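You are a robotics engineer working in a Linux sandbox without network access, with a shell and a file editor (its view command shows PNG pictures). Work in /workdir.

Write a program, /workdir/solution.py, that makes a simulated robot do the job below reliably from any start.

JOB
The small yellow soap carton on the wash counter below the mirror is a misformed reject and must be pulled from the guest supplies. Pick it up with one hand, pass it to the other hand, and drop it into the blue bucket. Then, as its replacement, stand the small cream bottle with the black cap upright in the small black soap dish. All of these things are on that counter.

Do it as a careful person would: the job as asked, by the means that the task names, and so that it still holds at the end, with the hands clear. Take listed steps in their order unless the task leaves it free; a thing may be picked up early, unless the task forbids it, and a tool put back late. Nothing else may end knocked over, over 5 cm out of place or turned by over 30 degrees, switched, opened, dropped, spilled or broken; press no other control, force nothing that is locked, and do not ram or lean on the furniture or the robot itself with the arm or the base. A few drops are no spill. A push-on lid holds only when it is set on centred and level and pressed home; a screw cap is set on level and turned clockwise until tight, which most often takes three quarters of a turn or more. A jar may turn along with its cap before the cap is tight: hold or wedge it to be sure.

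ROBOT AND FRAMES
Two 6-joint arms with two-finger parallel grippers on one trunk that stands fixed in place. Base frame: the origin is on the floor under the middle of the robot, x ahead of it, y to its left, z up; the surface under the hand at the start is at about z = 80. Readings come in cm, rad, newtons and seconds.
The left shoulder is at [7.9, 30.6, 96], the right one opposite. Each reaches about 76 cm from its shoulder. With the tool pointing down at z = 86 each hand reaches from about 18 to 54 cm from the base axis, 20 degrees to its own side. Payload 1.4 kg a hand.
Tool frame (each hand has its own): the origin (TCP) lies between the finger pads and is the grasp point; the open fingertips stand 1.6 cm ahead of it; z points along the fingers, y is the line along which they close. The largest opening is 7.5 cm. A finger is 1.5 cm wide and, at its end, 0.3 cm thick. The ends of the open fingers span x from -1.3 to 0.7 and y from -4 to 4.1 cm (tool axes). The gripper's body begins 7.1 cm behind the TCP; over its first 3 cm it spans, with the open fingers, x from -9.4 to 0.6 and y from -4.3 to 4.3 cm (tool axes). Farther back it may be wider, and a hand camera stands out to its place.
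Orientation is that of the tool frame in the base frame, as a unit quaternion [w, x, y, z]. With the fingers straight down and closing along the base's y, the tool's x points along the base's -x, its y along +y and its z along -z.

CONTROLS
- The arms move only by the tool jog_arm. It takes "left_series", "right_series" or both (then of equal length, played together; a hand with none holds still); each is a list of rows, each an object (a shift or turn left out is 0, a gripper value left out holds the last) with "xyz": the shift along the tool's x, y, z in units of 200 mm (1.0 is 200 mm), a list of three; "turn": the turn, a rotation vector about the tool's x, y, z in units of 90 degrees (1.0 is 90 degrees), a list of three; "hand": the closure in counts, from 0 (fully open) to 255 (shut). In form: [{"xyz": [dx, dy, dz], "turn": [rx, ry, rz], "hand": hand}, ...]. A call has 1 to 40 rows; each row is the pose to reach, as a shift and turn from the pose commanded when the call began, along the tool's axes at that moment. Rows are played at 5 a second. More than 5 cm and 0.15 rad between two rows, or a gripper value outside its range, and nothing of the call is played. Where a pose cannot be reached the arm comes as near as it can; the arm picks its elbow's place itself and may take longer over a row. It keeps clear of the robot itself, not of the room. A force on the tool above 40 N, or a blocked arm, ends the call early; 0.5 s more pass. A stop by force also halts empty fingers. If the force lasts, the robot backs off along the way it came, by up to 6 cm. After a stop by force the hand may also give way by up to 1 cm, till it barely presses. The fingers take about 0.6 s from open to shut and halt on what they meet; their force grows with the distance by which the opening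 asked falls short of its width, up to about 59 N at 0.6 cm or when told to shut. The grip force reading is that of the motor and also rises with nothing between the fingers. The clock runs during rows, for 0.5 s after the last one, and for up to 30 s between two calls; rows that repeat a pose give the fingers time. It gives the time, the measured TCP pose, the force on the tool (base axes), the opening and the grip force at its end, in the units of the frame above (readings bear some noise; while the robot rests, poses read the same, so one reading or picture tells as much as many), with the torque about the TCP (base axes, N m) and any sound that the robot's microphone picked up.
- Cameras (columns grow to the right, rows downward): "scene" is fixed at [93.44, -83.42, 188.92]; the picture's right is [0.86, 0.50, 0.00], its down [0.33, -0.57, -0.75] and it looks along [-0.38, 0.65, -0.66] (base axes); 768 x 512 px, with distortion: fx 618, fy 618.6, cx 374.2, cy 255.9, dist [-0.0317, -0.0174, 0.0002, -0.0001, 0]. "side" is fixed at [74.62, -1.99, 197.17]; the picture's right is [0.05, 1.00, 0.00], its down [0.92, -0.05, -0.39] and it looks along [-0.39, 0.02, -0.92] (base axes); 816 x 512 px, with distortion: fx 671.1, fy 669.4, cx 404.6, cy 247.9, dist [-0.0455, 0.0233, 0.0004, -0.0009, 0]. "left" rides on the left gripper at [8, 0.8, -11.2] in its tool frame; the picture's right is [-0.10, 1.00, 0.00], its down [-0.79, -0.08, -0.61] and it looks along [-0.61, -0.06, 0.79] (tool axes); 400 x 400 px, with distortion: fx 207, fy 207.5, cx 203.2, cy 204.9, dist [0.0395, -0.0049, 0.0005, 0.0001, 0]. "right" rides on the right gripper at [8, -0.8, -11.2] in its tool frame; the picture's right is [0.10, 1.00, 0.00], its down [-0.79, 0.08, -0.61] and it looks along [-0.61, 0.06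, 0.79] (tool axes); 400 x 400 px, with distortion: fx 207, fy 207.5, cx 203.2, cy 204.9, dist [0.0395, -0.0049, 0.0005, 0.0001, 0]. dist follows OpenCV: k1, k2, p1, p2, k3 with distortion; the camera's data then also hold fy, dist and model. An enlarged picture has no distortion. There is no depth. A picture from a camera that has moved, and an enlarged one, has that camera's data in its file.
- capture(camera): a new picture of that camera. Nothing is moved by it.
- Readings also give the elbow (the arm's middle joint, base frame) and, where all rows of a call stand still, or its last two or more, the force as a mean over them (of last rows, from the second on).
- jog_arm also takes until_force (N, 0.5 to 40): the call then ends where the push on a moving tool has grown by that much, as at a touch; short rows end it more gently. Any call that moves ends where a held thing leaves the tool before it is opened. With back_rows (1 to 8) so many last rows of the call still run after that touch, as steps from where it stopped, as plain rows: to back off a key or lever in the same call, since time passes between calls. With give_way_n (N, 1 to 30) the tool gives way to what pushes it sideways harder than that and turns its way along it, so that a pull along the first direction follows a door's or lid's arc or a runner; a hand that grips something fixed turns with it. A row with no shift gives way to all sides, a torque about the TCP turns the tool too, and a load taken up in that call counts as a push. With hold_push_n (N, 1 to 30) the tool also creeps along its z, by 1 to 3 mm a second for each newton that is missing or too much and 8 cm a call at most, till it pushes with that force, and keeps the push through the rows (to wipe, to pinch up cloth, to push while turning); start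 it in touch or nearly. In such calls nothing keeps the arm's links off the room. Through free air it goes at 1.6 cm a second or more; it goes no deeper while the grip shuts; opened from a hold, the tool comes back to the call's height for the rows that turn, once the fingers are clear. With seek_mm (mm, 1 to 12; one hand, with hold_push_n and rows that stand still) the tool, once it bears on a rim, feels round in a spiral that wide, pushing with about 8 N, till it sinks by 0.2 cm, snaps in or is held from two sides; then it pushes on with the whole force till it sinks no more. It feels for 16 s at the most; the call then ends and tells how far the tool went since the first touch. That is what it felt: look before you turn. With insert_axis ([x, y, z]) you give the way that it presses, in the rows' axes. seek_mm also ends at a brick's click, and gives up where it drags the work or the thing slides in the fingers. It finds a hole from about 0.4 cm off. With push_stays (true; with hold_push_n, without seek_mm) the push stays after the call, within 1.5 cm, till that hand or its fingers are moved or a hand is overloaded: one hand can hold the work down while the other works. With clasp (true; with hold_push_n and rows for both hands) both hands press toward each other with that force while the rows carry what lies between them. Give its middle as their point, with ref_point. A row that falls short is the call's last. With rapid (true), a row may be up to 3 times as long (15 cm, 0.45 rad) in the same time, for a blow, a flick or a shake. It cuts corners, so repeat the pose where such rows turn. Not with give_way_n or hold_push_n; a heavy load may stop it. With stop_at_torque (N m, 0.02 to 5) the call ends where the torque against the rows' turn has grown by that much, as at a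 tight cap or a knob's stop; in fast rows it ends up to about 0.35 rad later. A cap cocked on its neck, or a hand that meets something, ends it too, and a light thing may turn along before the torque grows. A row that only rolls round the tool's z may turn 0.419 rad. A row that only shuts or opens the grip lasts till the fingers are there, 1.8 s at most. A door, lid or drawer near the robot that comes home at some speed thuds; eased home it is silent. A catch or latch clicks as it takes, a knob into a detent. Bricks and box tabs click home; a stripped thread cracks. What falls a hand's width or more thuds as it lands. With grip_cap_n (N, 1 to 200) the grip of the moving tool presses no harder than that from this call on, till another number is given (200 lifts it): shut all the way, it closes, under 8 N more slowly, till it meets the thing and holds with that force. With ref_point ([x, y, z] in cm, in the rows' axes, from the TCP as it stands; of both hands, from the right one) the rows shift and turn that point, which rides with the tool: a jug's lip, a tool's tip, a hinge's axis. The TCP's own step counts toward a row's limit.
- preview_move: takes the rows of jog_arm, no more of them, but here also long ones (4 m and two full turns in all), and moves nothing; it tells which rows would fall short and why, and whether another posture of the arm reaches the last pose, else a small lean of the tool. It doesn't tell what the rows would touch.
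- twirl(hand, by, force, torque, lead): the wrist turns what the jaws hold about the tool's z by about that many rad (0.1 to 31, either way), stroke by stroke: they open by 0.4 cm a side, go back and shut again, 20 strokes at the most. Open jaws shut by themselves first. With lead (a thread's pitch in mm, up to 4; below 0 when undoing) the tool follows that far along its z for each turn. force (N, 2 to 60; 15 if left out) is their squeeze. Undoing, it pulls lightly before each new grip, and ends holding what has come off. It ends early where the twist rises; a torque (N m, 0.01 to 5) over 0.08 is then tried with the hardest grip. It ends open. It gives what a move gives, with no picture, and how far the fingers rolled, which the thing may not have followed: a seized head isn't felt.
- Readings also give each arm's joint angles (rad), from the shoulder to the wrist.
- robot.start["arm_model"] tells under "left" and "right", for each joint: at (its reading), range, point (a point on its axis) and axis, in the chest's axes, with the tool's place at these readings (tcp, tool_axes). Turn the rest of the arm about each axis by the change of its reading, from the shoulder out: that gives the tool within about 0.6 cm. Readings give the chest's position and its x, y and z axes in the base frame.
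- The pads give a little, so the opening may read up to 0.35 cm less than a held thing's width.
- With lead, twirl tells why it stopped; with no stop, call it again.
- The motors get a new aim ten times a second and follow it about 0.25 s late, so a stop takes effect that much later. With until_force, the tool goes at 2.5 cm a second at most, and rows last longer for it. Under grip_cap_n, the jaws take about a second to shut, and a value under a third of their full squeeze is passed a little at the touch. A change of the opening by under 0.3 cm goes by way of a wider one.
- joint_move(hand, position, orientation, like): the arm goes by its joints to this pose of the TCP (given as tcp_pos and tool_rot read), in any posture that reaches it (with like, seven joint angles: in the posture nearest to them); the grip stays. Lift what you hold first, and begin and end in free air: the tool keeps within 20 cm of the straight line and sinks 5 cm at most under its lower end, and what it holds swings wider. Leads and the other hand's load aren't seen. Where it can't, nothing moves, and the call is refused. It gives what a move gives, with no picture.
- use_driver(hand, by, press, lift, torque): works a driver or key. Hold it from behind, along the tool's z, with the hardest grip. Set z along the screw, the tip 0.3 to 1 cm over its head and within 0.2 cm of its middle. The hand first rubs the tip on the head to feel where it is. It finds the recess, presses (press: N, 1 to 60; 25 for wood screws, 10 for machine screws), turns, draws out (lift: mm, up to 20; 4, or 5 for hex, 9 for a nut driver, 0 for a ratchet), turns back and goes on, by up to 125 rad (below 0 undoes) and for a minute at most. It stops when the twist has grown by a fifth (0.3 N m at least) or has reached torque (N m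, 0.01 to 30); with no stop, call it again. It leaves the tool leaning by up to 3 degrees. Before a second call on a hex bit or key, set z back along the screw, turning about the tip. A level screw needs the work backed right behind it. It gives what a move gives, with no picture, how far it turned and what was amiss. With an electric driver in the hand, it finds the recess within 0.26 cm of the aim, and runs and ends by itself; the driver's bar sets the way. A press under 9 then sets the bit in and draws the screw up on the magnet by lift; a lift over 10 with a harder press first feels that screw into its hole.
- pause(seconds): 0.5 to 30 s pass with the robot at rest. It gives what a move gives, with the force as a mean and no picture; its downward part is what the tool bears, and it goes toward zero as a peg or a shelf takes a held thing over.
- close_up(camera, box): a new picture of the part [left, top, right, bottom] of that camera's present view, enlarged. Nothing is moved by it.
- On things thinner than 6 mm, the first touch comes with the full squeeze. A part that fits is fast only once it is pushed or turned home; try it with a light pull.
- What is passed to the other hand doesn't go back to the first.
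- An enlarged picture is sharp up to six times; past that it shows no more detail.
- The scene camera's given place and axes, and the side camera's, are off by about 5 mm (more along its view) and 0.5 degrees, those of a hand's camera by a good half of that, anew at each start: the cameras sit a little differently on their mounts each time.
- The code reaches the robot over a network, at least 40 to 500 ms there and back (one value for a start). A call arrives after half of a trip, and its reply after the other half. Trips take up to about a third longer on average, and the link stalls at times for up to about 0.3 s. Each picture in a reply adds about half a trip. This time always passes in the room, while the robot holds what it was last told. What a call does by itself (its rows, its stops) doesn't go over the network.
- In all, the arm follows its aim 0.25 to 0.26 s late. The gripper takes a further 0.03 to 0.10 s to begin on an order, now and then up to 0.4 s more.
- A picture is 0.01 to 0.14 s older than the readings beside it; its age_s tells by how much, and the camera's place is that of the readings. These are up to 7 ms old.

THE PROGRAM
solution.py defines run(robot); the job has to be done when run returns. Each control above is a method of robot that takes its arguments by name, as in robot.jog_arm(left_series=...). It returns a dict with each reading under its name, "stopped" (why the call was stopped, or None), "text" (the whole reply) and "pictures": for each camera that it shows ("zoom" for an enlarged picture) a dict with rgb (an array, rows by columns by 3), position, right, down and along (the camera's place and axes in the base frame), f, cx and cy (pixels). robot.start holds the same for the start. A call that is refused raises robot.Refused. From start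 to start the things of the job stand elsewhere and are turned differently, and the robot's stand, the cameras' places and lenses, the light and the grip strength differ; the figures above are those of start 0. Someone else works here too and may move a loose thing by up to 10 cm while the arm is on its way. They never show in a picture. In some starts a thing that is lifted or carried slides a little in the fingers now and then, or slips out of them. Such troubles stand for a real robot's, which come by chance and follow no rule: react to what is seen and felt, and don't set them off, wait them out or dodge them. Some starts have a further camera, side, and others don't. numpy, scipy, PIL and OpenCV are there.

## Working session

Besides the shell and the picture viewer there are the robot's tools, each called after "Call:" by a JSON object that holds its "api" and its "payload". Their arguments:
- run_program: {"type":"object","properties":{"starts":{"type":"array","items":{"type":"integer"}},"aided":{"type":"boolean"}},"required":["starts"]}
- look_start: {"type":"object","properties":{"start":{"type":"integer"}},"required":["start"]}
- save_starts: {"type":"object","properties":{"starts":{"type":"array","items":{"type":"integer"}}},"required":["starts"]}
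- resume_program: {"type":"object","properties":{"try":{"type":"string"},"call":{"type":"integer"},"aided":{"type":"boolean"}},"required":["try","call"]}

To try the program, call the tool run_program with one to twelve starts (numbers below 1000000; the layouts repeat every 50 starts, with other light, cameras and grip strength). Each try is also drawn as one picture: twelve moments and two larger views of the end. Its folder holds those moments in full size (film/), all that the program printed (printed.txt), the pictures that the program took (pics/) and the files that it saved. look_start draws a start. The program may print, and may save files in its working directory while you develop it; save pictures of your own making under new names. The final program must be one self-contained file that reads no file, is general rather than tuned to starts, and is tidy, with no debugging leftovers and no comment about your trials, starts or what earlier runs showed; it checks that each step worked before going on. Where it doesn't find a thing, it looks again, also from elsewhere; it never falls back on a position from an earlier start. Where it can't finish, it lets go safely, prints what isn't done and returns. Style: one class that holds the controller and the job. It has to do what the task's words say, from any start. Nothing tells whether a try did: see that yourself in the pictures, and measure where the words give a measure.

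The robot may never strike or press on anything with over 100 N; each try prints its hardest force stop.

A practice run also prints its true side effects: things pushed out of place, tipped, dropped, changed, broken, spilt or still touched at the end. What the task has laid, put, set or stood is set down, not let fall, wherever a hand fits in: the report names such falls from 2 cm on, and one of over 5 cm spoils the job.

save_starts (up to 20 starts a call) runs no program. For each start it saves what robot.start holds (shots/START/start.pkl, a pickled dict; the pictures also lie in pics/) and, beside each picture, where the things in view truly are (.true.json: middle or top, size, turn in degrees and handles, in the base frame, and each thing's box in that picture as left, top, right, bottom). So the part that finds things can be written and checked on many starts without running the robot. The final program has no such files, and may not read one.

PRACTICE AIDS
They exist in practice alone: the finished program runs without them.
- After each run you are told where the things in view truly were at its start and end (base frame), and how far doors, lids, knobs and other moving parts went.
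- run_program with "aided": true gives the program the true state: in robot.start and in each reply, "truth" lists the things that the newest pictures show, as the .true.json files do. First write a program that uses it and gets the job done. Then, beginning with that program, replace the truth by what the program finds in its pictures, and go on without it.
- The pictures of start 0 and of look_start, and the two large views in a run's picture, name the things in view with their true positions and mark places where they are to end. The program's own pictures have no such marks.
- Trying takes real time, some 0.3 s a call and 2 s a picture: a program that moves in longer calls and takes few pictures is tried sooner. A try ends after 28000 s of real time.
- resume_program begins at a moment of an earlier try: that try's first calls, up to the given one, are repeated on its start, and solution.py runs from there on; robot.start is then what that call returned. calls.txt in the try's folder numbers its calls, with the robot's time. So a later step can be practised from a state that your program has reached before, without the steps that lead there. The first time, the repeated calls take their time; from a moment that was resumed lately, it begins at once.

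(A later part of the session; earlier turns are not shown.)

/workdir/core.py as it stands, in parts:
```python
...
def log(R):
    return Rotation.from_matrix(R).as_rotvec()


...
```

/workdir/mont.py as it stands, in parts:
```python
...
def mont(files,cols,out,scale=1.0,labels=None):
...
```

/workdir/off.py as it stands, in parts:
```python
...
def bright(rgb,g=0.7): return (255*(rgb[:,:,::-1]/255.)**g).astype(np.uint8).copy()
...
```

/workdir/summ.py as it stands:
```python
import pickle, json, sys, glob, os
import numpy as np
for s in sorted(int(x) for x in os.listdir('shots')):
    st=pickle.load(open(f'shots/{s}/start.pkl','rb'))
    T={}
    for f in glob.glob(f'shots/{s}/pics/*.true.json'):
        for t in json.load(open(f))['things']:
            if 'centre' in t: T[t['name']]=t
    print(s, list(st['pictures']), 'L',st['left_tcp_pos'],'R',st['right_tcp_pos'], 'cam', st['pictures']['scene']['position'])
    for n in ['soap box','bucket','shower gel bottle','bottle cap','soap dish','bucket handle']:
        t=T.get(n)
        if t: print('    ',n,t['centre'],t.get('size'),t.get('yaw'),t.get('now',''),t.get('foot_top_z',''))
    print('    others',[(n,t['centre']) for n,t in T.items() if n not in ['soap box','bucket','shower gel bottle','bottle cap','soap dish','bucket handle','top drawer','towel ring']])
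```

```bash
cd /workdir && ls -la && cat core.py
```

```text
total 140
drwxr-xr-x  7 agent agent  4096 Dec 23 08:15 .
drwxr-xr-x 22 root  root   4096 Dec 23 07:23 ..
-rw-r--r--  1 agent agent 18191 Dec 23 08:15 core.py
-rw-r--r--  1 agent agent  5781 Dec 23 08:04 exp1.py
-rw-r--r--  1 agent agent  5845 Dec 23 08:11 exp2.py
-rw-r--r--  1 agent agent  1615 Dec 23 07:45 feas.py
-rw-r--r--  1 agent agent  1678 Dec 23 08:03 feas2.py
-rw-r--r--  1 agent agent  3774 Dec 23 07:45 geo.py
-rw-r--r--  1 agent agent  1654 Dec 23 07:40 kin.py
-rw-r--r--  1 agent agent   452 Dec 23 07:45 lay.py
-rw-r--r--  1 agent agent   693 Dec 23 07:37 mont.py
-rw-r--r--  1 agent agent  1367 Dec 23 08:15 off.py
-rw-r--r--  1 agent agent  1374 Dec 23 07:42 ov.py
drwxr-xr-x  2 agent agent  4096 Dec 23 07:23 pics
drwxr-xr-x 12 agent agent  4096 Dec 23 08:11 runs
drwxr-xr-x 22 agent agent  4096 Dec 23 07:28 shots
-rw-r--r--  1 agent agent  9619 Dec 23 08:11 solution.py
drwxr-xr-x  3 agent agent  4096 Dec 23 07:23 start0
-rw-r--r--  1 agent agent   853 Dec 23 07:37 summ.py
-rw-r--r--  1 agent agent   824 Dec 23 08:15 t_fixed.py
-rw-r--r--  1 agent agent  1180 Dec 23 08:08 tv.py
-rw-r--r--  1 agent agent  1309 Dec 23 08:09 tv2.py
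-rw-r--r--  1 agent agent  1550 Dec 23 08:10 tv3.py
drwxr-xr-x  2 agent agent  4096 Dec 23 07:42 v
-rw-r--r--  1 agent agent  4331 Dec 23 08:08 vis.py
"""Hand the reject soap carton over into the bucket, then stand the bottle in the soap dish.

Lengths are in cm and angles in rad. A pose is a pair (position, rotation matrix) in the base frame.
"""
import cv2
import numpy as np
from scipy.spatial.transform import Rotation

COUNTER = 80.0
WORK_AREA = np.array([[34.0, -50.0], [78.0, 38.0]])
UP = np.array([0.0, 0.0, 1.0])
SIGN = {"left": 1.0, "right": -1.0}
OTHER = {"left": "right", "right": "left"}

# The arm: yaw, shoulder, elbow, wrist pitch, wrist yaw, roll.
LIMITS = np.array([[-2.5, 2.5], [-1.53, 2.05], [0.4, 3.05], [-1.53, 1.53], [-1.53, 1.53], [-2.05, 2.05]])
UPPER_ARM, FOREARM, FOREARM_BEND, WRIST_LINK = 26.4, 25.23, 0.2403, 7.4
WRIST_TO_TCP = np.array([4.4, 0.0, 16.62])
OPEN = 7.5

# The things, each about its own middle.
CARTON = np.array([6.0, 4.2, 1.7])
DRUMS = {"bottle": (1.55, 1.55, 4.65), "dish": (5.4, 5.4, 0.8), "bucket": (10.3, 15.0, 13.3)}
DISH_FLOOR = 0.5

# Planes of a prepared picture.
LIGHT, WARM, GREEN, YELLOW, BLUE, DARK, COOL, GROUND, DEPTH = range(9)


def turn(axis, angle):
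    """Rotation matrices about a named axis."""
    angle = np.asarray(angle, float)
    i = "xyz".index(axis)
    j, k = (i + 1) % 3, (i + 2) % 3
    R = np.zeros(angle.shape + (3, 3))
    R[..., i, i] = 1.0
    R[..., j, j] = R[..., k, k] = np.cos(angle)
    R[..., k, j] = np.sin(angle)
    R[..., j, k] = -R[..., k, j]
    return R


def exp(vector):
    return Rotation.from_rotvec(vector).as_matrix()


def log(R):
    return Rotation.from_matrix(R).as_rotvec()


def back(R):
    return np.swapaxes(R, -1, -2)


def rotate(R, v):
    return (R @ np.asarray(v, float)[..., None])[..., 0]


def compose(a, b):
    return a[0] + rotate(a[1], b[0]), a[1] @ b[1]


def invert(a):
    return -rotate(back(a[1]), a[0]), back(a[1])


def grid(*axes):
    return [g.ravel() for g in np.meshgrid(*axes, indexing="ij")]


def ramp(x, low, high):
    return np.clip((x - low) / (high - low), 0.0, 1.0)


def tool_frame(heading, pitch, roll=0.0):
    """The tool leaning by pitch from straight down toward a heading."""
    return turn("z", heading) @ turn("y", np.pi - np.asarray(pitch)) @ turn("z", roll)


def shoulder(side):
    return np.array([6.0, 30.0 * SIGN[side], 96.0])


def forward(side, q):
    """The tool pose at joint angles q, and the shoulder, elbow and wrist on the way to it."""
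    yaw = turn("z", q[..., 0])
    link = yaw @ turn("y", q[..., 1:4].sum(-1))
    root = shoulder(side) + 2.0 * yaw[..., 0]
    elbow = root + UPPER_ARM * (yaw @ turn("y", q[..., 1]))[..., 2]
    wrist = elbow + FOREARM * (yaw @ turn("y", q[..., 1] + q[..., 2] - FOREARM_BEND))[..., 2]
    R = link @ turn("x", q[..., 4]) @ turn("z", q[..., 5])
    return (wrist + WRIST_LINK * link[..., 2] + R @ WRIST_TO_TCP, R), (root, elbow, wrist, link)


def inverse(side, pose):
    """Joint angles for tool poses; they lie outside the limits where a pose is out of reach."""
    w = pose[0] - pose[1] @ WRIST_TO_TCP - shoulder(side)
    yaw = np.arctan2(w[..., 1], w[..., 0])
    M = turn("z", -yaw) @ pose[1]
    pitch = np.arctan2(M[..., 0, 2], M[..., 2, 2]) % (2 * np.pi)
    r = np.hypot(w[..., 0], w[..., 1]) - 2.0 - WRIST_LINK * np.sin(pitch)
    z = w[..., 2] - WRIST_LINK * np.cos(pitch)
    bend = np.arccos(np.clip((r * r + z * z - UPPER_ARM ** 2 - FOREARM ** 2) / (2 * UPPER_ARM * FOREARM), -1, 1))
    lift = np.arctan2(r, z) - np.arctan2(FOREARM * np.sin(bend), UPPER_ARM + FOREARM * np.cos(bend))
    elbow = bend + FOREARM_BEND
    wrist = -np.arcsin(np.clip(M[..., 1, 2], -1, 1)), np.arctan2(M[..., 1, 0], M[..., 1, 1])
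    return np.stack([yaw, lift, elbow, pitch - lift - elbow, *wrist], -1)


def slack(q):
    """How far the joints are from their nearest limit."""
    return np.minimum(q - LIMITS[:, 0], LIMITS[:, 1] - q).min(-1)


def hand_balls(gap):
    """Balls (x, y, z, radius) that fill the gripper and its camera, in the tool frame."""
    balls = []
    for z, r, rear, count in ((1.3, 0.3, -0.8, 3), (0.7, 0.36, -1.3, 3), (0.0, 0.45, -1.9, 3), (-0.8, 0.58, -2.6, 3),
                              (-1.9, 0.75, -3.5, 3), (-3.4, 1.05, -4.9, 3), (-5.6, 1.55, -9.7, 5)):
        balls += [(x, s * (gap / 2 + r - 0.1), z, r) for x in np.linspace(0.6 - r, rear + r, count) for s in (-1, 1)]
    balls += [(x, y, -8.0, 1.8) for x in (-1.0, -4.4, -7.8) for y in (-2.8, 0.0, 2.8)]
    balls += [(-4.4, 0.0, z, 3.3) for z in (-10.5, -13.5, -16.6)] + [(-8.2, 0.0, -10.0, 1.9)]
    balls += [(x, 0.0, -12.0, 1.1) for x in (0.0, 2.0, 4.0, 6.0)] + [(8.6, 0.0, -12.0, 2.0)]
    return np.array(balls)


def arm_balls(side, q, hand):
    """Middles and radii of balls that fill an arm whose hand is made of the given balls."""
    (p, R), (root, elbow, wrist, link) = forward(side, q)
    head = np.array([[-5.6, 0.0, 7.4], [-2.5, 0.0, 3.0], [0.0, 0.0, 0.0]])
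    parts = [p[..., None, :] + hand[:, :3] @ back(R), wrist[..., None, :] + head @ back(link)]
    for a, b, steps in ((wrist, elbow, (0.2, 0.4, 0.6, 0.8, 1.0)), (elbow, root, (0.25, 0.5))):
        parts.append(a[..., None, :] + np.array(steps)[:, None] * (b - a)[..., None, :])
    return np.concatenate(parts, -2), np.r_[hand[:, 3], 4.0, 3.8, 4.2, [4.6] * 5, 4.2, 4.2]


def thing_balls(name, pose):
    """Balls that fill the carton or the bottle."""
    if name == "carton":
        local = np.array([[x, y, 0.0, 1.0] for x in (-2.2, -0.7, 0.7, 2.2) for y in (-1.3, 0.0, 1.3)])
    else:
        local = np.array([[0.0, 0.0, z, 1.7] for z in np.linspace(-3.3, 3.3, 7)])
    return np.c_[pose[0] + local[:, :3] @ pose[1].T, local[:, 3]]


def outside(excess):
    return np.linalg.norm(np.maximum(excess, 0.0), axis=-1) + np.minimum(excess.max(-1), 0.0)


def distance(points, name, pose):
    """Signed distance of points from a thing."""
    local = (points - pose[0]) @ pose[1]
    if name == "carton":
        return outside(np.abs(local) - CARTON / 2)
    foot, top, half = DRUMS[name]
    radius = foot + (top - foot) * ramp(local[..., 2], -half, half)
    return outside(np.stack([np.hypot(local[..., 0], local[..., 1]) - radius, np.abs(local[..., 2]) - half], -1))


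def drum(foot, top, z0, z1, n=20):
    a = np.arange(n) * 2 * np.pi / n
    return np.concatenate([np.c_[r * np.cos(a), r * np.sin(a), np.full(n, z)] for r, z in ((foot, z0), (top, z1))])


def finger_tip(sign):
    y = OPEN / 2
    return np.array([[x, sign * (y + t), z] for z, front, rear, thick in ((1.6, 0.5, -0.55, 0.3), (-1.5, 0.55, -3.2, 1.2))
                     for x in (front, rear) for t in (0.0, thick)])


# Convex parts of each thing: corners, the plane that is higher inside than outside (None: any edge), and weight.
PARTS = {
    "carton": [(np.array(grid(*[(-0.5, 0.5)] * 3)).T * CARTON, YELLOW, 1.0)],
    "dish": [(drum(4.3, 5.35, -0.8, 0.7, 32), DARK, 1.0)],
    "bucket": [(drum(9.3, 13.4, -13.3, 13.1, 32), BLUE, 1.0)],
    "bottle": [(drum(1.2, 1.2, 3.15, 4.65), DARK, 0.45), (drum(1.5, 1.5, -4.55, 1.35), None, 0.35),
               (drum(1.4, 1.4, -4.5, -3.4), COOL, 0.2)],
    "fingers": [(finger_tip(1), None, 0.5), (finger_tip(-1), None, 0.5)],
}
BAND = {"carton": 0.55, "bottle": 0.45, "dish": 0.6, "bucket": 1.5, "fingers": 0.25}
FOOTPRINT = {"carton": 5.0, "bottle": 3.5, "dish": 7.0, "bucket": 13.0}


def project(view, points):
    """Column, row and depth of points in a picture."""
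    d = (points - view["position"]) @ view["axes"]
    depth = np.maximum(d[..., 2:], 0.5)
    return np.concatenate([view["centre"] + view["f"] * d[..., :2] / depth, depth], -1)


def sample(view, at):
    return cv2.remap(view["planes"], at[..., :2].astype(np.float32), None, cv2.INTER_LINEAR)


def outline(corners, count, directions):
    """Evenly spaced points on the hull of projected corners, and the outward normals there."""
    a = np.arange(directions) * 2 * np.pi / directions
    farthest = (corners[..., :2] @ np.array([np.cos(a), np.sin(a)])).argmax(1)
    hull = np.take_along_axis(corners, farthest[..., None], 1)
    edge = np.roll(hull, -1, 1) - hull
    length = np.linalg.norm(edge[..., :2], axis=-1) + 1e-6
    end = length.cumsum(1)
    at = end[:, -1:] * (np.arange(count) + 0.5) / count
    i = np.arange(len(corners))[:, None], (end[:, None, :] < at[..., None]).sum(-1)
    along = edge[i] / length[i][..., None]
    return hull[i] + along * (at - end[i] + length[i])[..., None], along[..., [1, 0, 2]] * [1, -1, 0]


def match(view, name, poses, band, fine=True):
    """How well a picture shows a thing's outline at each of the poses, from 0 to 1."""
    total = 0.0
    for corners, plane, weight in PARTS[name]:
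        at, normal = outline(project(view, poses[0][:, None] + corners @ back(poses[1])), *((48, 64) if fine else (20, 16)))
        step = normal * np.maximum(band * view["f"] / at[..., 2:], 1.2)
        inner, outer = sample(view, at - step), sample(view, at + step)
        seen = np.minimum(inner[..., DEPTH], outer[..., DEPTH]) > at[..., 2] * (name != "fingers")
        if plane is None:
            rise = np.linalg.norm((inner - outer)[..., :3] * (3.0, 7.0, 12.0), axis=-1) ** 2
            rise = rise / (1.0 + rise)
        else:
            rise = inner[..., plane] - outer[..., plane]
        total = total + weight * (rise * seen).sum(1) / (0.7 * seen.sum(1) + 0.3 * seen.shape[1])
    return total


def grounded(view, name, places):
    """How surely there is counter around each of the places, from 0 to 1."""
    ring = drum(FOOTPRINT[name], FOOTPRINT[name] + 1.5, COUNTER, COUNTER, 10)
    at = project(view, places[:, None] * [1, 1, 0] + ring)
    around = sample(view, at)
    seen = around[..., DEPTH] > at[..., 2]
    return ramp((around[..., GROUND] * seen).sum(1) / (seen.sum(1) + 1.0), 0.15, 0.5)


def colour_planes(view, rgb):
    """Colour cues of a picture, relative to the counter's own colour in it."""
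    r, g, b = np.moveaxis(np.log(cv2.GaussianBlur(rgb.astype(np.float32), (0, 0), 0.9) + 10.0), -1, 0)
    colour = np.dstack([(r + g + b) / 3, r - b, g - 0.7 * r - 0.3 * b])
    v, u = grid(np.arange(0, rgb.shape[0], 6), np.arange(0, rgb.shape[1], 6))
    rays = np.c_[(np.c_[u, v] - view["centre"]) / view["f"], np.ones(len(u))] @ view["axes"].T
    hits = view["position"] + rays * ((COUNTER - view["position"][2]) / np.minimum(rays[:, 2:], -1e-6))
    on_counter = ((hits[:, :2] > WORK_AREA[0]) & (hits[:, :2] < WORK_AREA[1])).all(1)
    samples = colour[v, u][on_counter | (on_counter.sum() < 300)]
    samples = samples[samples[:, LIGHT] > np.percentile(samples[:, LIGHT], 25)]
    colour -= np.median(samples[samples[:, WARM] >= np.percentile(samples[:, WARM], 50)], 0)
    light, warm, green = np.moveaxis(colour, -1, 0)
    blue = ramp(-warm, 0.5, 0.75)
    not_red = ramp(green, -0.1, -0.05)
    yellow = ramp(green, 0.02, 0.07) * ramp(warm, -0.35, -0.2) * ramp(light, -1.1, -0.8)
    dark = ramp(-light - 2.0 * warm, 0.4, 1.2) * (1.0 - blue) * not_red
    cool = ramp(2.0 * green - warm, 0.08, 0.35) * (1.0 - blue) * ramp(-light, -0.2, 0.1)
    ground = ramp(warm, -0.28, -0.14) * ramp(light, -1.0, -0.7) * not_red
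    return [colour, yellow, blue, dark, cool, ground]


class Job:
    """The controller of both arms, and the job that they do."""

    def __init__(self, robot):
        self.robot = robot
        self.rng = np.random.default_rng(0)
        self.cameras = {name: picture for name, picture in robot.start["pictures"].items()}
        self.pose, self.gap = {}, {}
        self.read(robot.start)
        self.aim = dict(self.pose)
        self.mount = {side: np.zeros(3) for side in SIGN}   # where each hand camera truly sits, from its given place
        self.lean = {side: np.eye(3) for side in SIGN}      # how each hand is truly turned, from its reading
        self.things = {}                                    # poses of the things on the counter
        self.held = {}                                      # by hand: a thing's name and its pose in the tool frame

    # ---- seeing ----

    def read(self, reply):
        self.reply = reply
        for side in SIGN:
            w, x, y, z = reply[side + "_tool_rot"]
            self.pose[side] = np.array(reply[side + "_tcp_pos"]), Rotation.from_quat([x, y, z, w]).as_matrix()
            self.gap[side] = reply[side + "_gripper_width"]

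    def tool(self, side):
        """The best guess of a hand's true pose."""
        return self.pose[side][0], self.lean[side] @ self.pose[side][1]

    def lens(self, camera, picture):
        """A picture's camera, with what is known of a hand camera's errors taken out."""
        view = {"position": np.array(picture["position"]), "f": picture["f"],
                "axes": np.array([picture["right"], picture["down"], picture["along"]]).T,
                "centre": np.array([picture["cx"], picture["cy"]])}
        if camera in SIGN:
            p, R = self.pose[camera]
            view["position"] = p + self.lean[camera] @ (view["position"] + R @ self.mount[camera] - p)
            view["axes"] = self.lean[camera] @ view["axes"]
        return view

    def picture(self, camera, box=None):
        height, width = self.cameras[camera]["rgb"].shape[:2]
        if box is None and camera not in SIGN:
            corners = np.array(grid(WORK_AREA[:, 0], WORK_AREA[:, 1], (COUNTER, COUNTER + 15.0))).T
            at = project(self.lens(camera, self.cameras[camera]), corners)
            box = np.r_[at.min(0)[:2], at.max(0)[:2]]
        box = np.clip([0, 0, width, height] if box is None else box, 0, [width, height] * 2)
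        return self.robot.close_up(camera=camera, box=[int(b) for b in box])["pictures"]["zoom"]

    def view(self, camera, picture, sought):
        """A picture prepared for matching, with the depth of whatever may hide the thing sought."""
        view = self.lens(camera, picture)
        planes = colour_planes(view, picture["rgb"])
        balls = [np.zeros((0, 4))]
        for side in SIGN:
            hand = hand_balls(self.gap[side])
            if side in self.held and self.held[side][0] != sought:
                hand = np.r_[hand, thing_balls(*self.held[side])]
            if side == camera:
                p, R = self.tool(side)
                balls.append(np.c_[p + hand[:, :3] @ R.T, hand[:, 3] + 0.1])
            elif camera not in SIGN:
                middles, radii = arm_balls(side, inverse(side, self.pose[side]), hand)
                balls.append(np.c_[middles, radii + 1.0])
        if camera in SIGN and sought != "bottle" and "bottle" in self.things:
            balls.append(thing_balls("bottle", self.things["bottle"]))
        balls = np.concatenate(balls)
        at = project(view, balls[:, :3])
        depth = np.full(picture["rgb"].shape[:2], 1000.0, np.float32)
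        for i in np.argsort(-at[:, 2]):
            if at[i, 2] > balls[i, 3] + 0.5:
                cv2.circle(depth, at[i, :2].round().astype(int).tolist(), round(view["f"] * balls[i, 3] / at[i, 2]), at[i, 2], -1)
        if sought != "bucket" and "bucket" in self.things:
            blue = cv2.dilate(cv2.erode(planes[2], np.ones((5, 5))), np.ones((7, 7))) > 0.5
            depth[blue] = np.minimum(depth[blue], project(view, self.things["bucket"][0])[2])
        view["planes"] = np.dstack(planes + [depth]).astype(np.float32)
        return view

    def fit(self, view, name, pose, spread, prior, pivot=None, axes=np.eye(3), rounds=12):
        """Refine a pose by shifts along and turns about the axes; returns the pose, the change and its match.

        Turns about the first two axes swing the thing round the pivot, as a leaning hand camera would show it.
        """
        pivot = pose[0] if pivot is None else pivot

        def poses(x):
            swing = exp(x[:, 3:] * [1, 1, 0] @ axes.T)
            spin = exp(x[:, 3:] * [0, 0, 1] @ axes.T)
            return pivot + rotate(swing, pose[0] + x[:, :3] @ axes.T - pivot), swing @ spin @ pose[1]

        mean, cov = np.zeros(6), np.diag(np.square(spread))
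        for i in range(rounds):
            x = self.rng.multivariate_normal(mean, cov, 25 * rounds)
            band = BAND[name] * max(0.82 ** i, 0.25 if rounds > 8 else 0.5)
            merit = 60.0 * match(view, name, poses(x), band) - 0.5 * np.square(x / np.array(prior)).sum(1)
            best = x[np.argsort(-merit)[:3 * rounds]]
            cov = 0.2 * cov + 0.9 * (best - mean).T @ (best - mean) / len(best)
            mean = best.mean(0)
        p, R = poses(mean[None])
        return (p[0], R[0]), mean, match(view, name, (p, R), 0.7 * BAND[name])[0]

    def scan(self, view, name, area, rests, heights=(0.0,), count=3):
        """The poses on the counter at which a thing's outline matches best."""
        step = 1.3 * BAND[name]
        x, y, z, k = grid(*(np.arange(low, high, step) for low, high in area.T), heights, np.arange(len(rests)))
        P = np.c_[x, y, z + np.array([rest[0] for rest in rests])[k]]
        R = np.array([rest[1] for rest in rests])[k]
        near = sample(view, project(view, P + rotate(R, PARTS[name][0][0].mean(0)))[:, None].reshape(len(rests), -1, 3))
        keep = cv2.blur(near[..., PARTS[name][0][1]], (1, 1)).ravel() > (0.15 if name in ("carton", "bottle") else -1.0)
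        P, R = P[keep], R[keep]
        chunks = [slice(i, i + 5000) for i in range(0, len(P), 5000)]
        score = np.concatenate([np.zeros(0)] + [match(view, name, (P[c], R[c]), BAND[name], False) * grounded(view, name, P[c]) for c in chunks])
        found = []
        while len(found) < count and len(score) and score.max() > 0.12:
            i = score.argmax()
            found.append((P[i], R[i]))
            score[np.linalg.norm(P[:, :2] - P[i, :2], axis=1) < 7 * BAND[name]] = 0.0
        return found

    def rests(self, name, usual=True):
        """Heights and orientations in which a thing may rest."""
        if name == "carton":
            sides = [(2, np.eye(3))] if usual else [(1, turn("x", np.pi / 2)), (0, turn("y", np.pi / 2))]
            return [(COUNTER + CARTON[k] / 2, turn("z", a) @ R) for k, R in sides for a in np.arange(8) * np.pi / 8]
        if usual:
            return [(COUNTER + DRUMS[name][2], np.eye(3))]
        return [(COUNTER + DRUMS[name][0], turn("z", a) @ turn("y", np.pi / 2)) for a in np.arange(20) * np.pi / 10]
```

```bash
cd /workdir && cat off.py t_fixed.py lay.py mont.py && cat exp2.py
```

```text
import importlib, core, pickle, time, sys
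from core import *
from lay import layout, start
from mont import mont
np.set_printoptions(precision=2,suppress=True,linewidth=200)
def bright(rgb,g=0.7): return (255*(rgb[:,:,::-1]/255.)**g).astype(np.uint8).copy()
class Fake:
    def __init__(s,st): s.start=st
def undist(p):
    K=np.array([[p['f'],0,p['cx']],[0,p['fy'],p['cy']],[0,0,1]]);K2=K.copy();K2[1,1]=p['f']
    q=dict(p);q['rgb']=cv2.undistort(p['rgb'],K,p['dist'],None,K2);return q
def draw(rgb,v,n,pose,size=None,scale=2.0,im=None):
    if im is None: im=cv2.resize(bright(rgb),None,fx=scale,fy=scale,interpolation=cv2.INTER_CUBIC)
    for part in PARTS[n]:
        at,_=outline(project(v,pose[0][None,None]+part[0]@pose[1].T),28,64)
        for u in (at[0,:,:2]+0.5)*scale-0.5: cv2.circle(im,(int(round(u[0])),int(round(u[1]))),1,(0,0,255),-1)
    if size is None: return im
    h=int(size*scale/2); c=np.clip(((project(v,pose[0])[:2]+0.5)*scale).astype(int),0,im.shape[1::-1])
    im=cv2.copyMakeBorder(im,h,h,h,h,0)
    return im[c[1]:c[1]+2*h,c[0]:c[0]+2*h]
NAMES={'carton':'soap box','bottle':'shower gel bottle','dish':'soap dish','bucket':'bucket'}
def true_pose(truth,n):
    for t in truth or []:
        if t['name']==NAMES[n] and 'centre' in t: return np.array(t['centre'])+[0,0,0.15*(n=='bottle')+0.05*(n=='carton')],turn('z',np.radians(t['yaw']))
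from off import *
for s in range(20):
    st=start(s);L=layout(s);j=Job(Fake(st));line=f'{s:2d}';t=time.time()
    for cam in ['scene','side']:
        pic=undist(st['pictures'][cam])
        for n in ['bucket','carton','bottle','dish']:
            v=j.view(cam,pic,n);b=BAND[n]
            c=[j.fit(v,n,p,[b,b,0,0,0,.2],[9]*6,rounds=5) for p in j.scan(v,n,WORK_AREA,j.rests(n))]
            c=sorted([(x[2]*grounded(v,n,x[0][0][None])[0],x[0]) for x in c],key=lambda x:-x[0])
            tr=[x for x in c if np.hypot(*(x[1][0][:2]-L[n][:2]))<3.5]; o=[x for x in c if np.hypot(*(x[1][0][:2]-L[n][:2]))>=3.5]
            a,b=tr[0][0] if tr else 0,o[0][0] if o else 0
            line+=f' |{n[:3]} {a:.2f}/{b:.2f}'+('!' if a<=b else ' ')
            if n=='bucket': j.things[n]=c[0][1]
    print(line,f'{time.time()-t:.1f}')
import json,glob,pickle,numpy as np
def layout(s):
    T={}
    for f in glob.glob(f'shots/{s}/pics/*.true.json'):
        for t in json.load(open(f))['things']:
            if 'centre' in t: T[t['name']]=t
    g=lambda n:np.array(T[n]['centre'][:2]+[np.radians(T[n]['yaw'])])
    return dict(carton=g('soap box'),bucket=g('bucket'),bottle=g('shower gel bottle'),dish=g('soap dish'))
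def start(s): return pickle.load(open(f'shots/{s}/start.pkl','rb'))
import sys, cv2, numpy as np
def mont(files,cols,out,scale=1.0,labels=None):
    ims=[cv2.imread(f) if isinstance(f,str) else f for f in files]
    ims=[i if i is not None else np.zeros((10,10,3),np.uint8) for i in ims]
    ims=[cv2.resize(i,None,fx=scale,fy=scale,interpolation=cv2.INTER_AREA if scale<1 else cv2.INTER_CUBIC) for i in ims]
    h=max(i.shape[0] for i in ims); w=max(i.shape[1] for i in ims)
    rows=(len(ims)+cols-1)//cols
    M=np.zeros((rows*h,cols*w,3),np.uint8)
    for k,i in enumerate(ims):
        r,c=divmod(k,cols); M[r*h:r*h+i.shape[0],c*w:c*w+i.shape[1]]=i
        if labels: cv2.putText(M,str(labels[k]),(c*w+4,r*h+16),0,0.5,(0,255,255),1)
    cv2.imwrite(out,M)

import pickle, time
rad = np.radians
def R_of(q): return Rotation.from_quat([q[1], q[2], q[3], q[0]]).as_matrix()
class X:
    def __init__(s, robot):
        s.robot = robot; s.pose = {}; s.read(robot.start); s.aim = dict(s.pose); s.rng = np.random.default_rng(0); s.log = []
        T = {t['name']: t for t in robot.start['truth'] if 'centre' in t}
        g = lambda n: np.array(T[n]['centre'][:2] + [np.radians(T[n]['yaw'])])
        s.L = dict(carton=g('soap box'), bucket=g('bucket'), bottle=g('shower gel bottle'), dish=g('soap dish'))
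    def read(s, r):
        s.r = r
        for side in SIGN: s.pose[side] = (np.array(r[side + '_tcp_pos']), R_of(r[side + '_tool_rot']))
    def clear(s, side, q, skip=()):
        c, r = arm_balls(side, q)
        d = [(c[..., 2] - 80 - r).min(-1) + 2]
        for n, (r0, r1, h) in dict(bucket=(10.3, 15, 26.6), bottle=(1.6, 1.6, 9.3), dish=(5.4, 5.4, 1.6), carton=(3.7, 3.7, 1.7)).items():
            if n not in skip: d.append((drum(c, s.L[n], r0, r1, h) - r).min(-1))
        return np.min(d, 0)
    def follow(s, side, P, R, **o):
        for i in range(0, len(P), 40):
            p0, R0 = s.aim[side]
            rows = [dict(xyz=((p - p0) @ R0 / 20).tolist(), turn=(Rotation.from_matrix(R0.T @ r).as_rotvec() / (np.pi / 2)).tolist()) for p, r in zip(P[i:i+40], R[i:i+40])]
            r = s.robot.jog_arm(**{side + '_series': rows}, **o); s.read(r)
            s.aim[side] = (P[i:i+40][-1], R[i:i+40][-1])
            if r['stopped']: print('stopped', r['stopped']); s.aim[side] = s.pose[side]
            for k in r:
                if 'reach' in k: print(k, r[k])
    def travel(s, side, p, R):
        q0 = inverse(side, *s.pose[side]); q1 = inverse(side, p, R)
        t = np.linspace(0, 1, 25)[:, None]
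        B = np.hstack([3 * t * (1 - t) ** 2, 3 * t * t * (1 - t)])
        mean = np.zeros((2, 6)); sd = np.full((2, 6), 0.6)
        for it in range(8):
            v = mean + sd * s.rng.normal(size=(120, 2, 6)); v[0] = mean
            Q = q0 + t * (q1 - q0) + B @ v
            cost = np.linalg.norm(np.diff(Q, axis=1), axis=-1).sum(-1) + (np.maximum(6 - s.clear(side, Q), 0) ** 2).mean(-1) + 100 * np.maximum(0.1 - slack(Q), 0).mean(-1)
            e = v[np.argsort(cost)[:12]]; mean, sd = e.mean(0), e.std(0) * 1.2
        for n in range(4, 200):
            t = np.linspace(0, 1, n)[:, None]; t = t * t * (3 - 2 * t)
            Q = q0 + t * (q1 - q0) + np.hstack([3 * t * (1 - t) ** 2, 3 * t * t * (1 - t)]) @ mean
            P, RR, _ = forward(side, Q)
            if np.linalg.norm(np.diff(P, axis=0), axis=1).max() < 3 and Rotation.from_matrix(RR[1:] @ RR[:-1].transpose(0, 2, 1)).magnitude().max() < 0.11: break
        if 0: print('travel', n, 'clear', s.clear(side, Q).min().round(1))
        s.follow(side, P[1:], RR[1:]); s.err(side, 'travel')
    def err(s, side, tag):
        if 0: print(f'  {tag} t={s.r["time_s"]}', (s.pose[side][0] - s.aim[side][0]).round(2), np.degrees(Rotation.from_matrix(s.pose[side][1] @ s.aim[side][1].T).as_rotvec()).round(1), s.r[side + '_wrist_force'])
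    def shift(s, side, d, n=1):
        p, R = s.aim[side]
        s.follow(side, [p + np.array(d) * (k + 1) / n for k in range(n)], [R] * n); s.err(side, f'shift {np.round(d,1)}')
    def snap(s, tag, cams):
        for c in cams:
            if c not in s.robot.start['pictures']: continue
            h, w = s.robot.start['pictures'][c]['rgb'].shape[:2]
            z = s.robot.close_up(camera=c, box=[0, 0, w, h])
            s.log.append(dict(tag=tag, cam=c, pic=z['pictures']['zoom'], truth=z.get('truth'), pose=dict(s.pose), r={k: v for k, v in s.r.items() if k not in ('pictures', 'text', 'truth')}))
def run(robot):
    s = X(robot); L = s.L; side = 'right'
    s.travel(side, np.array([32, -32, 106.]), tool_frame(rad(20), rad(25)))
    s.snap('park', ['scene', 'side', 'right'])
    H, P = [a.ravel() for a in np.meshgrid(L['carton'][2] + np.arange(4) * np.pi / 2, rad(np.arange(15, 51, 5)))]
    R = tool_frame(H, P); u = np.c_[np.cos(H), np.sin(H), 0 * H]
    p = np.r_[L['carton'][:2], 81.9] - (1.0 + np.sin(P))[:, None] * u
    q = inverse(side, p, R); q2 = inverse(side, p + [0, 0, 9], R)
    sc = np.minimum(np.minimum(s.clear(side, q2), s.clear(side, inverse(side, p + [0, 0, 3], R), ['carton'])), 3) - 100 * (np.minimum(slack(q), slack(q2)) < 0.12) - abs(P - 0.5)
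    i = sc.argmax(); print('carton', np.degrees([H[i], P[i]]), sc[i])
    s.travel(side, p[i] + [0, 0, 9], R[i]); s.snap('carton9', ['right'])
    s.shift(side, [0, 0, -4], 3); s.snap('carton5', ['right'])
    s.shift(side, [0, 0, -2.5], 3); s.snap('carton2', ['right'])
    s.shift(side, [0, 0, 6], 3)
    H, P = [a.ravel() for a in np.meshgrid(rad(np.arange(-20, 80, 5)), rad(np.arange(35, 66, 5)))]
    R = tool_frame(H, P); u = np.c_[np.cos(H), np.sin(H), 0 * H]; p = np.r_[L['bottle'][:2], 85.6] + 0 * u
    q = inverse(side, p, R); q2 = inverse(side, p - 9 * u + [0, 0, 4], R)
    sc = np.minimum(np.minimum(s.clear(side, q2), s.clear(side, q, ['bottle', 'carton'])), 4) - 100 * (np.minimum(slack(q), slack(q2)) < 0.15) - abs(P - 0.8)
    i = sc.argmax(); print('bottle', np.degrees([H[i], P[i]]), sc[i])
    s.travel(side, p[i] - 9 * u[i] + [0, 0, 4], R[i]); s.snap('bottle9', ['right'])
    s.shift(side, 4 * u[i] - [0, 0, 2], 3); s.snap('bottle5', ['right']); s.shift(side, 4 * u[i] - [0, 0, 1], 3); s.snap('bottle1', ['right']); s.log.append(dict(tag='zoom',cam='zoom',pic=robot.close_up(camera='right',box=[100,40,300,240])['pictures']['zoom'])); s.shift(side, -4 * u[i] + [0, 0, 1], 3)
    s.shift(side, [0, 0, 5], 3)
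    h = np.arctan2(L['dish'][1] + 30, L['dish'][0] - 6)
    s.travel(side, np.r_[L['dish'][:2], 92.], tool_frame(h, P[i])); s.snap('dish6', ['right'])
    s.shift(side, [0, 0, -3], 3); s.snap('dish3', ['right', 'scene'])
    pickle.dump(s.log, open('log.pkl', 'wb'))
```

View /workdir/start0/pics/000_scene.png

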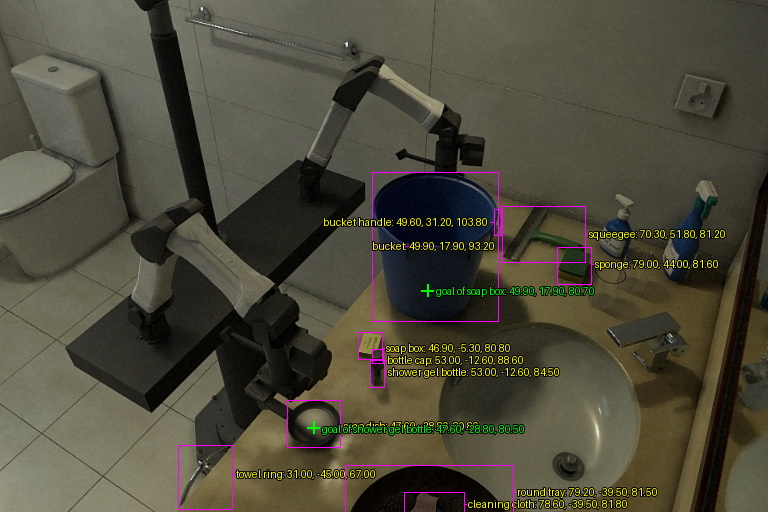

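```bash
cd /workdir && nproc && free -g && cat > m1.py <<'E'
from off import *
ims=[];lab=[]
for f in ['runs/005_start4','runs/005_start9','runs/005_start14']:
    for e in pickle.load(open(f+'/log.pkl','rb')):
        if e['cam']=='right' and e['tag'] in ('carton9','carton2','bottle9','bottle1','dish6'):
            ims.append(bright(e['pic']['rgb']));lab.append(f[-7:]+e['tag'])
mont(ims,5,'v/m1.png',0.75,lab)
E
python m1.py; python summ.py | head -40
```

```text
2
               total        used        free      shared  buff/cache   available
Mem:               3           0           3           0           0           3
Swap:              0           0           0
0 ['scene', 'right', 'left', 'side'] L [37.89, 40.61, 88.55] R [39.67, -30.26, 88.42] cam [ 93.44 -83.42 188.92]
     soap box [46.9, -5.3, 80.8] [6.0, 4.2, 1.7] -72.0  [80.0, 81.7]
     bucket [49.9, 17.9, 93.2] [28.0, 27.6, 26.5] -179.0  [80.0, 106.5]
     shower gel bottle [53.0, -12.6, 84.5] [3.1, 3.1, 9.0] -174.0  [80.0, 89.0]
     bottle cap [53.0, -12.6, 88.6] [2.4, 2.4, 1.5] -174.0  [87.8, 89.3]
     soap dish [47.6, -28.8, 80.8] [10.8, 10.5, 1.6] 114.0  [80.0, 81.6]
     bucket handle [49.6, 31.2, 103.8] None None 93.0 
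    others [('squeegee', [70.3, 51.8, 81.2]), ('cleaning cloth', [78.6, -39.5, 81.8]), ('round tray', [79.2, -39.5, 81.5]), ('sponge', [79.0, 44.0, 81.6])]
1 ['scene', 'right', 'left', 'side'] L [37.86, 40.84, 88.59] R [39.82, -29.92, 88.44] cam [ 91.64 -59.18 165.49]
     soap box [54.5, -4.5, 80.8] [6.0, 4.2, 1.7] -57.0  [80.0, 81.7]
     bucket [52.3, 17.4, 93.2] [28.0, 27.6, 26.5] 175.0  [80.0, 106.5]
     shower gel bottle [65.1, -9.9, 84.5] [3.1, 3.1, 9.0] -145.0  [80.0, 89.0]
     bottle cap [65.1, -9.9, 88.6] [2.4, 2.4, 1.5] -145.0  [87.8, 89.3]
     soap dish [47.2, -33.3, 80.8] [10.8, 10.5, 1.6] -132.0  [80.0, 81.6]
     bucket handle [53.5, 30.6, 103.8] None None 93.0 
    others [('squeegee', [75.3, 46.8, 81.2])]
2 ['scene', 'right', 'left', 'side'] L [37.47, 40.73, 88.92] R [39.94, -30.29, 88.43] cam [ 62.27 -78.83 155.94]
     soap box [49.0, 2.3, 80.8] [6.0, 4.2, 1.7] -174.0  [80.0, 81.7]
     bucket [56.9, 21.8, 93.2] [28.0, 27.6, 26.5] 97.0  [80.0, 106.5]
     shower gel bottle [58.5, -0.4, 84.5] [3.1, 3.1, 9.0] 68.0  [80.0, 89.0]
     bottle cap [58.5, -0.4, 88.6] [2.4, 2.4, 1.5] 68.0  [87.8, 89.3]
     soap dish [61.4, -30.5, 80.8] [10.8, 10.5, 1.6] -3.0  [80.0, 81.6]
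     bucket handle [70.1, 23.3, 103.8] None None 93.0 
    others [('squeegee', [75.3, 56.8, 81.2]), ('cleaning cloth', [83.6, -34.5, 81.8])]
3 ['scene', 'right', 'left', 'side'] L [30.22, 30.24, 89.17] R [39.78, -29.95, 88.41] cam [ 82.33 -95.88 191.49]
     soap box [54.3, -8.9, 80.8] [6.0, 4.2, 1.7] 91.0  [80.0, 81.7]
     bucket [60.6, 20.2, 93.2] [28.0, 27.6, 26.5] 84.0  [80.0, 106.5]
     shower gel bottle [64.1, -0.6, 84.5] [3.1, 3.1, 9.0] -107.0  [80.0, 89.0]
     bottle cap [64.1, -0.6, 88.6] [2.4, 2.4, 1.5] -107.0  [87.8, 89.3]
     soap dish [57.2, -34.2, 80.8] [10.8, 10.5, 1.6] -59.0  [80.0, 81.6]
    others []
4 ['scene', 'right', 'left', 'side'] L [30.35, 29.79, 88.63] R [39.71, -30.23, 88.43] cam [106.24 -69.13 200.88]
     soap box [43.8, -12.1, 80.8] [6.0, 4.2, 1.7] -143.0  [80.0, 81.7]
     bucket [58.0, 16.3, 93.2] [28.0, 27.6, 26.5] 178.0  [80.0, 106.5]
     shower gel bottle [60.9, -10.3, 84.5] [3.1, 3.1, 9.0] 27.0  [80.0, 89.0]
     bottle cap [60.9, -10.3, 88.6] [2.4, 2.4, 1.5] 27.0  [87.8, 89.3]
     soap dish [56.8, -33.6, 80.8] [10.8, 10.5, 1.6] -75.0  [80.0, 81.6]
     bucket handle [58.4, 29.6, 103.8] None None 93.0 
    others []
5 ['scene', 'right', 'left', 'side'] L [37.81, 40.85, 88.56] R [39.9, -30.15, 88.41] cam [ 68.37 -62.14 163.28]Exception ignored on flushing sys.stdout:
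BrokenPipeError: [Errno 32] Broken pipe
```

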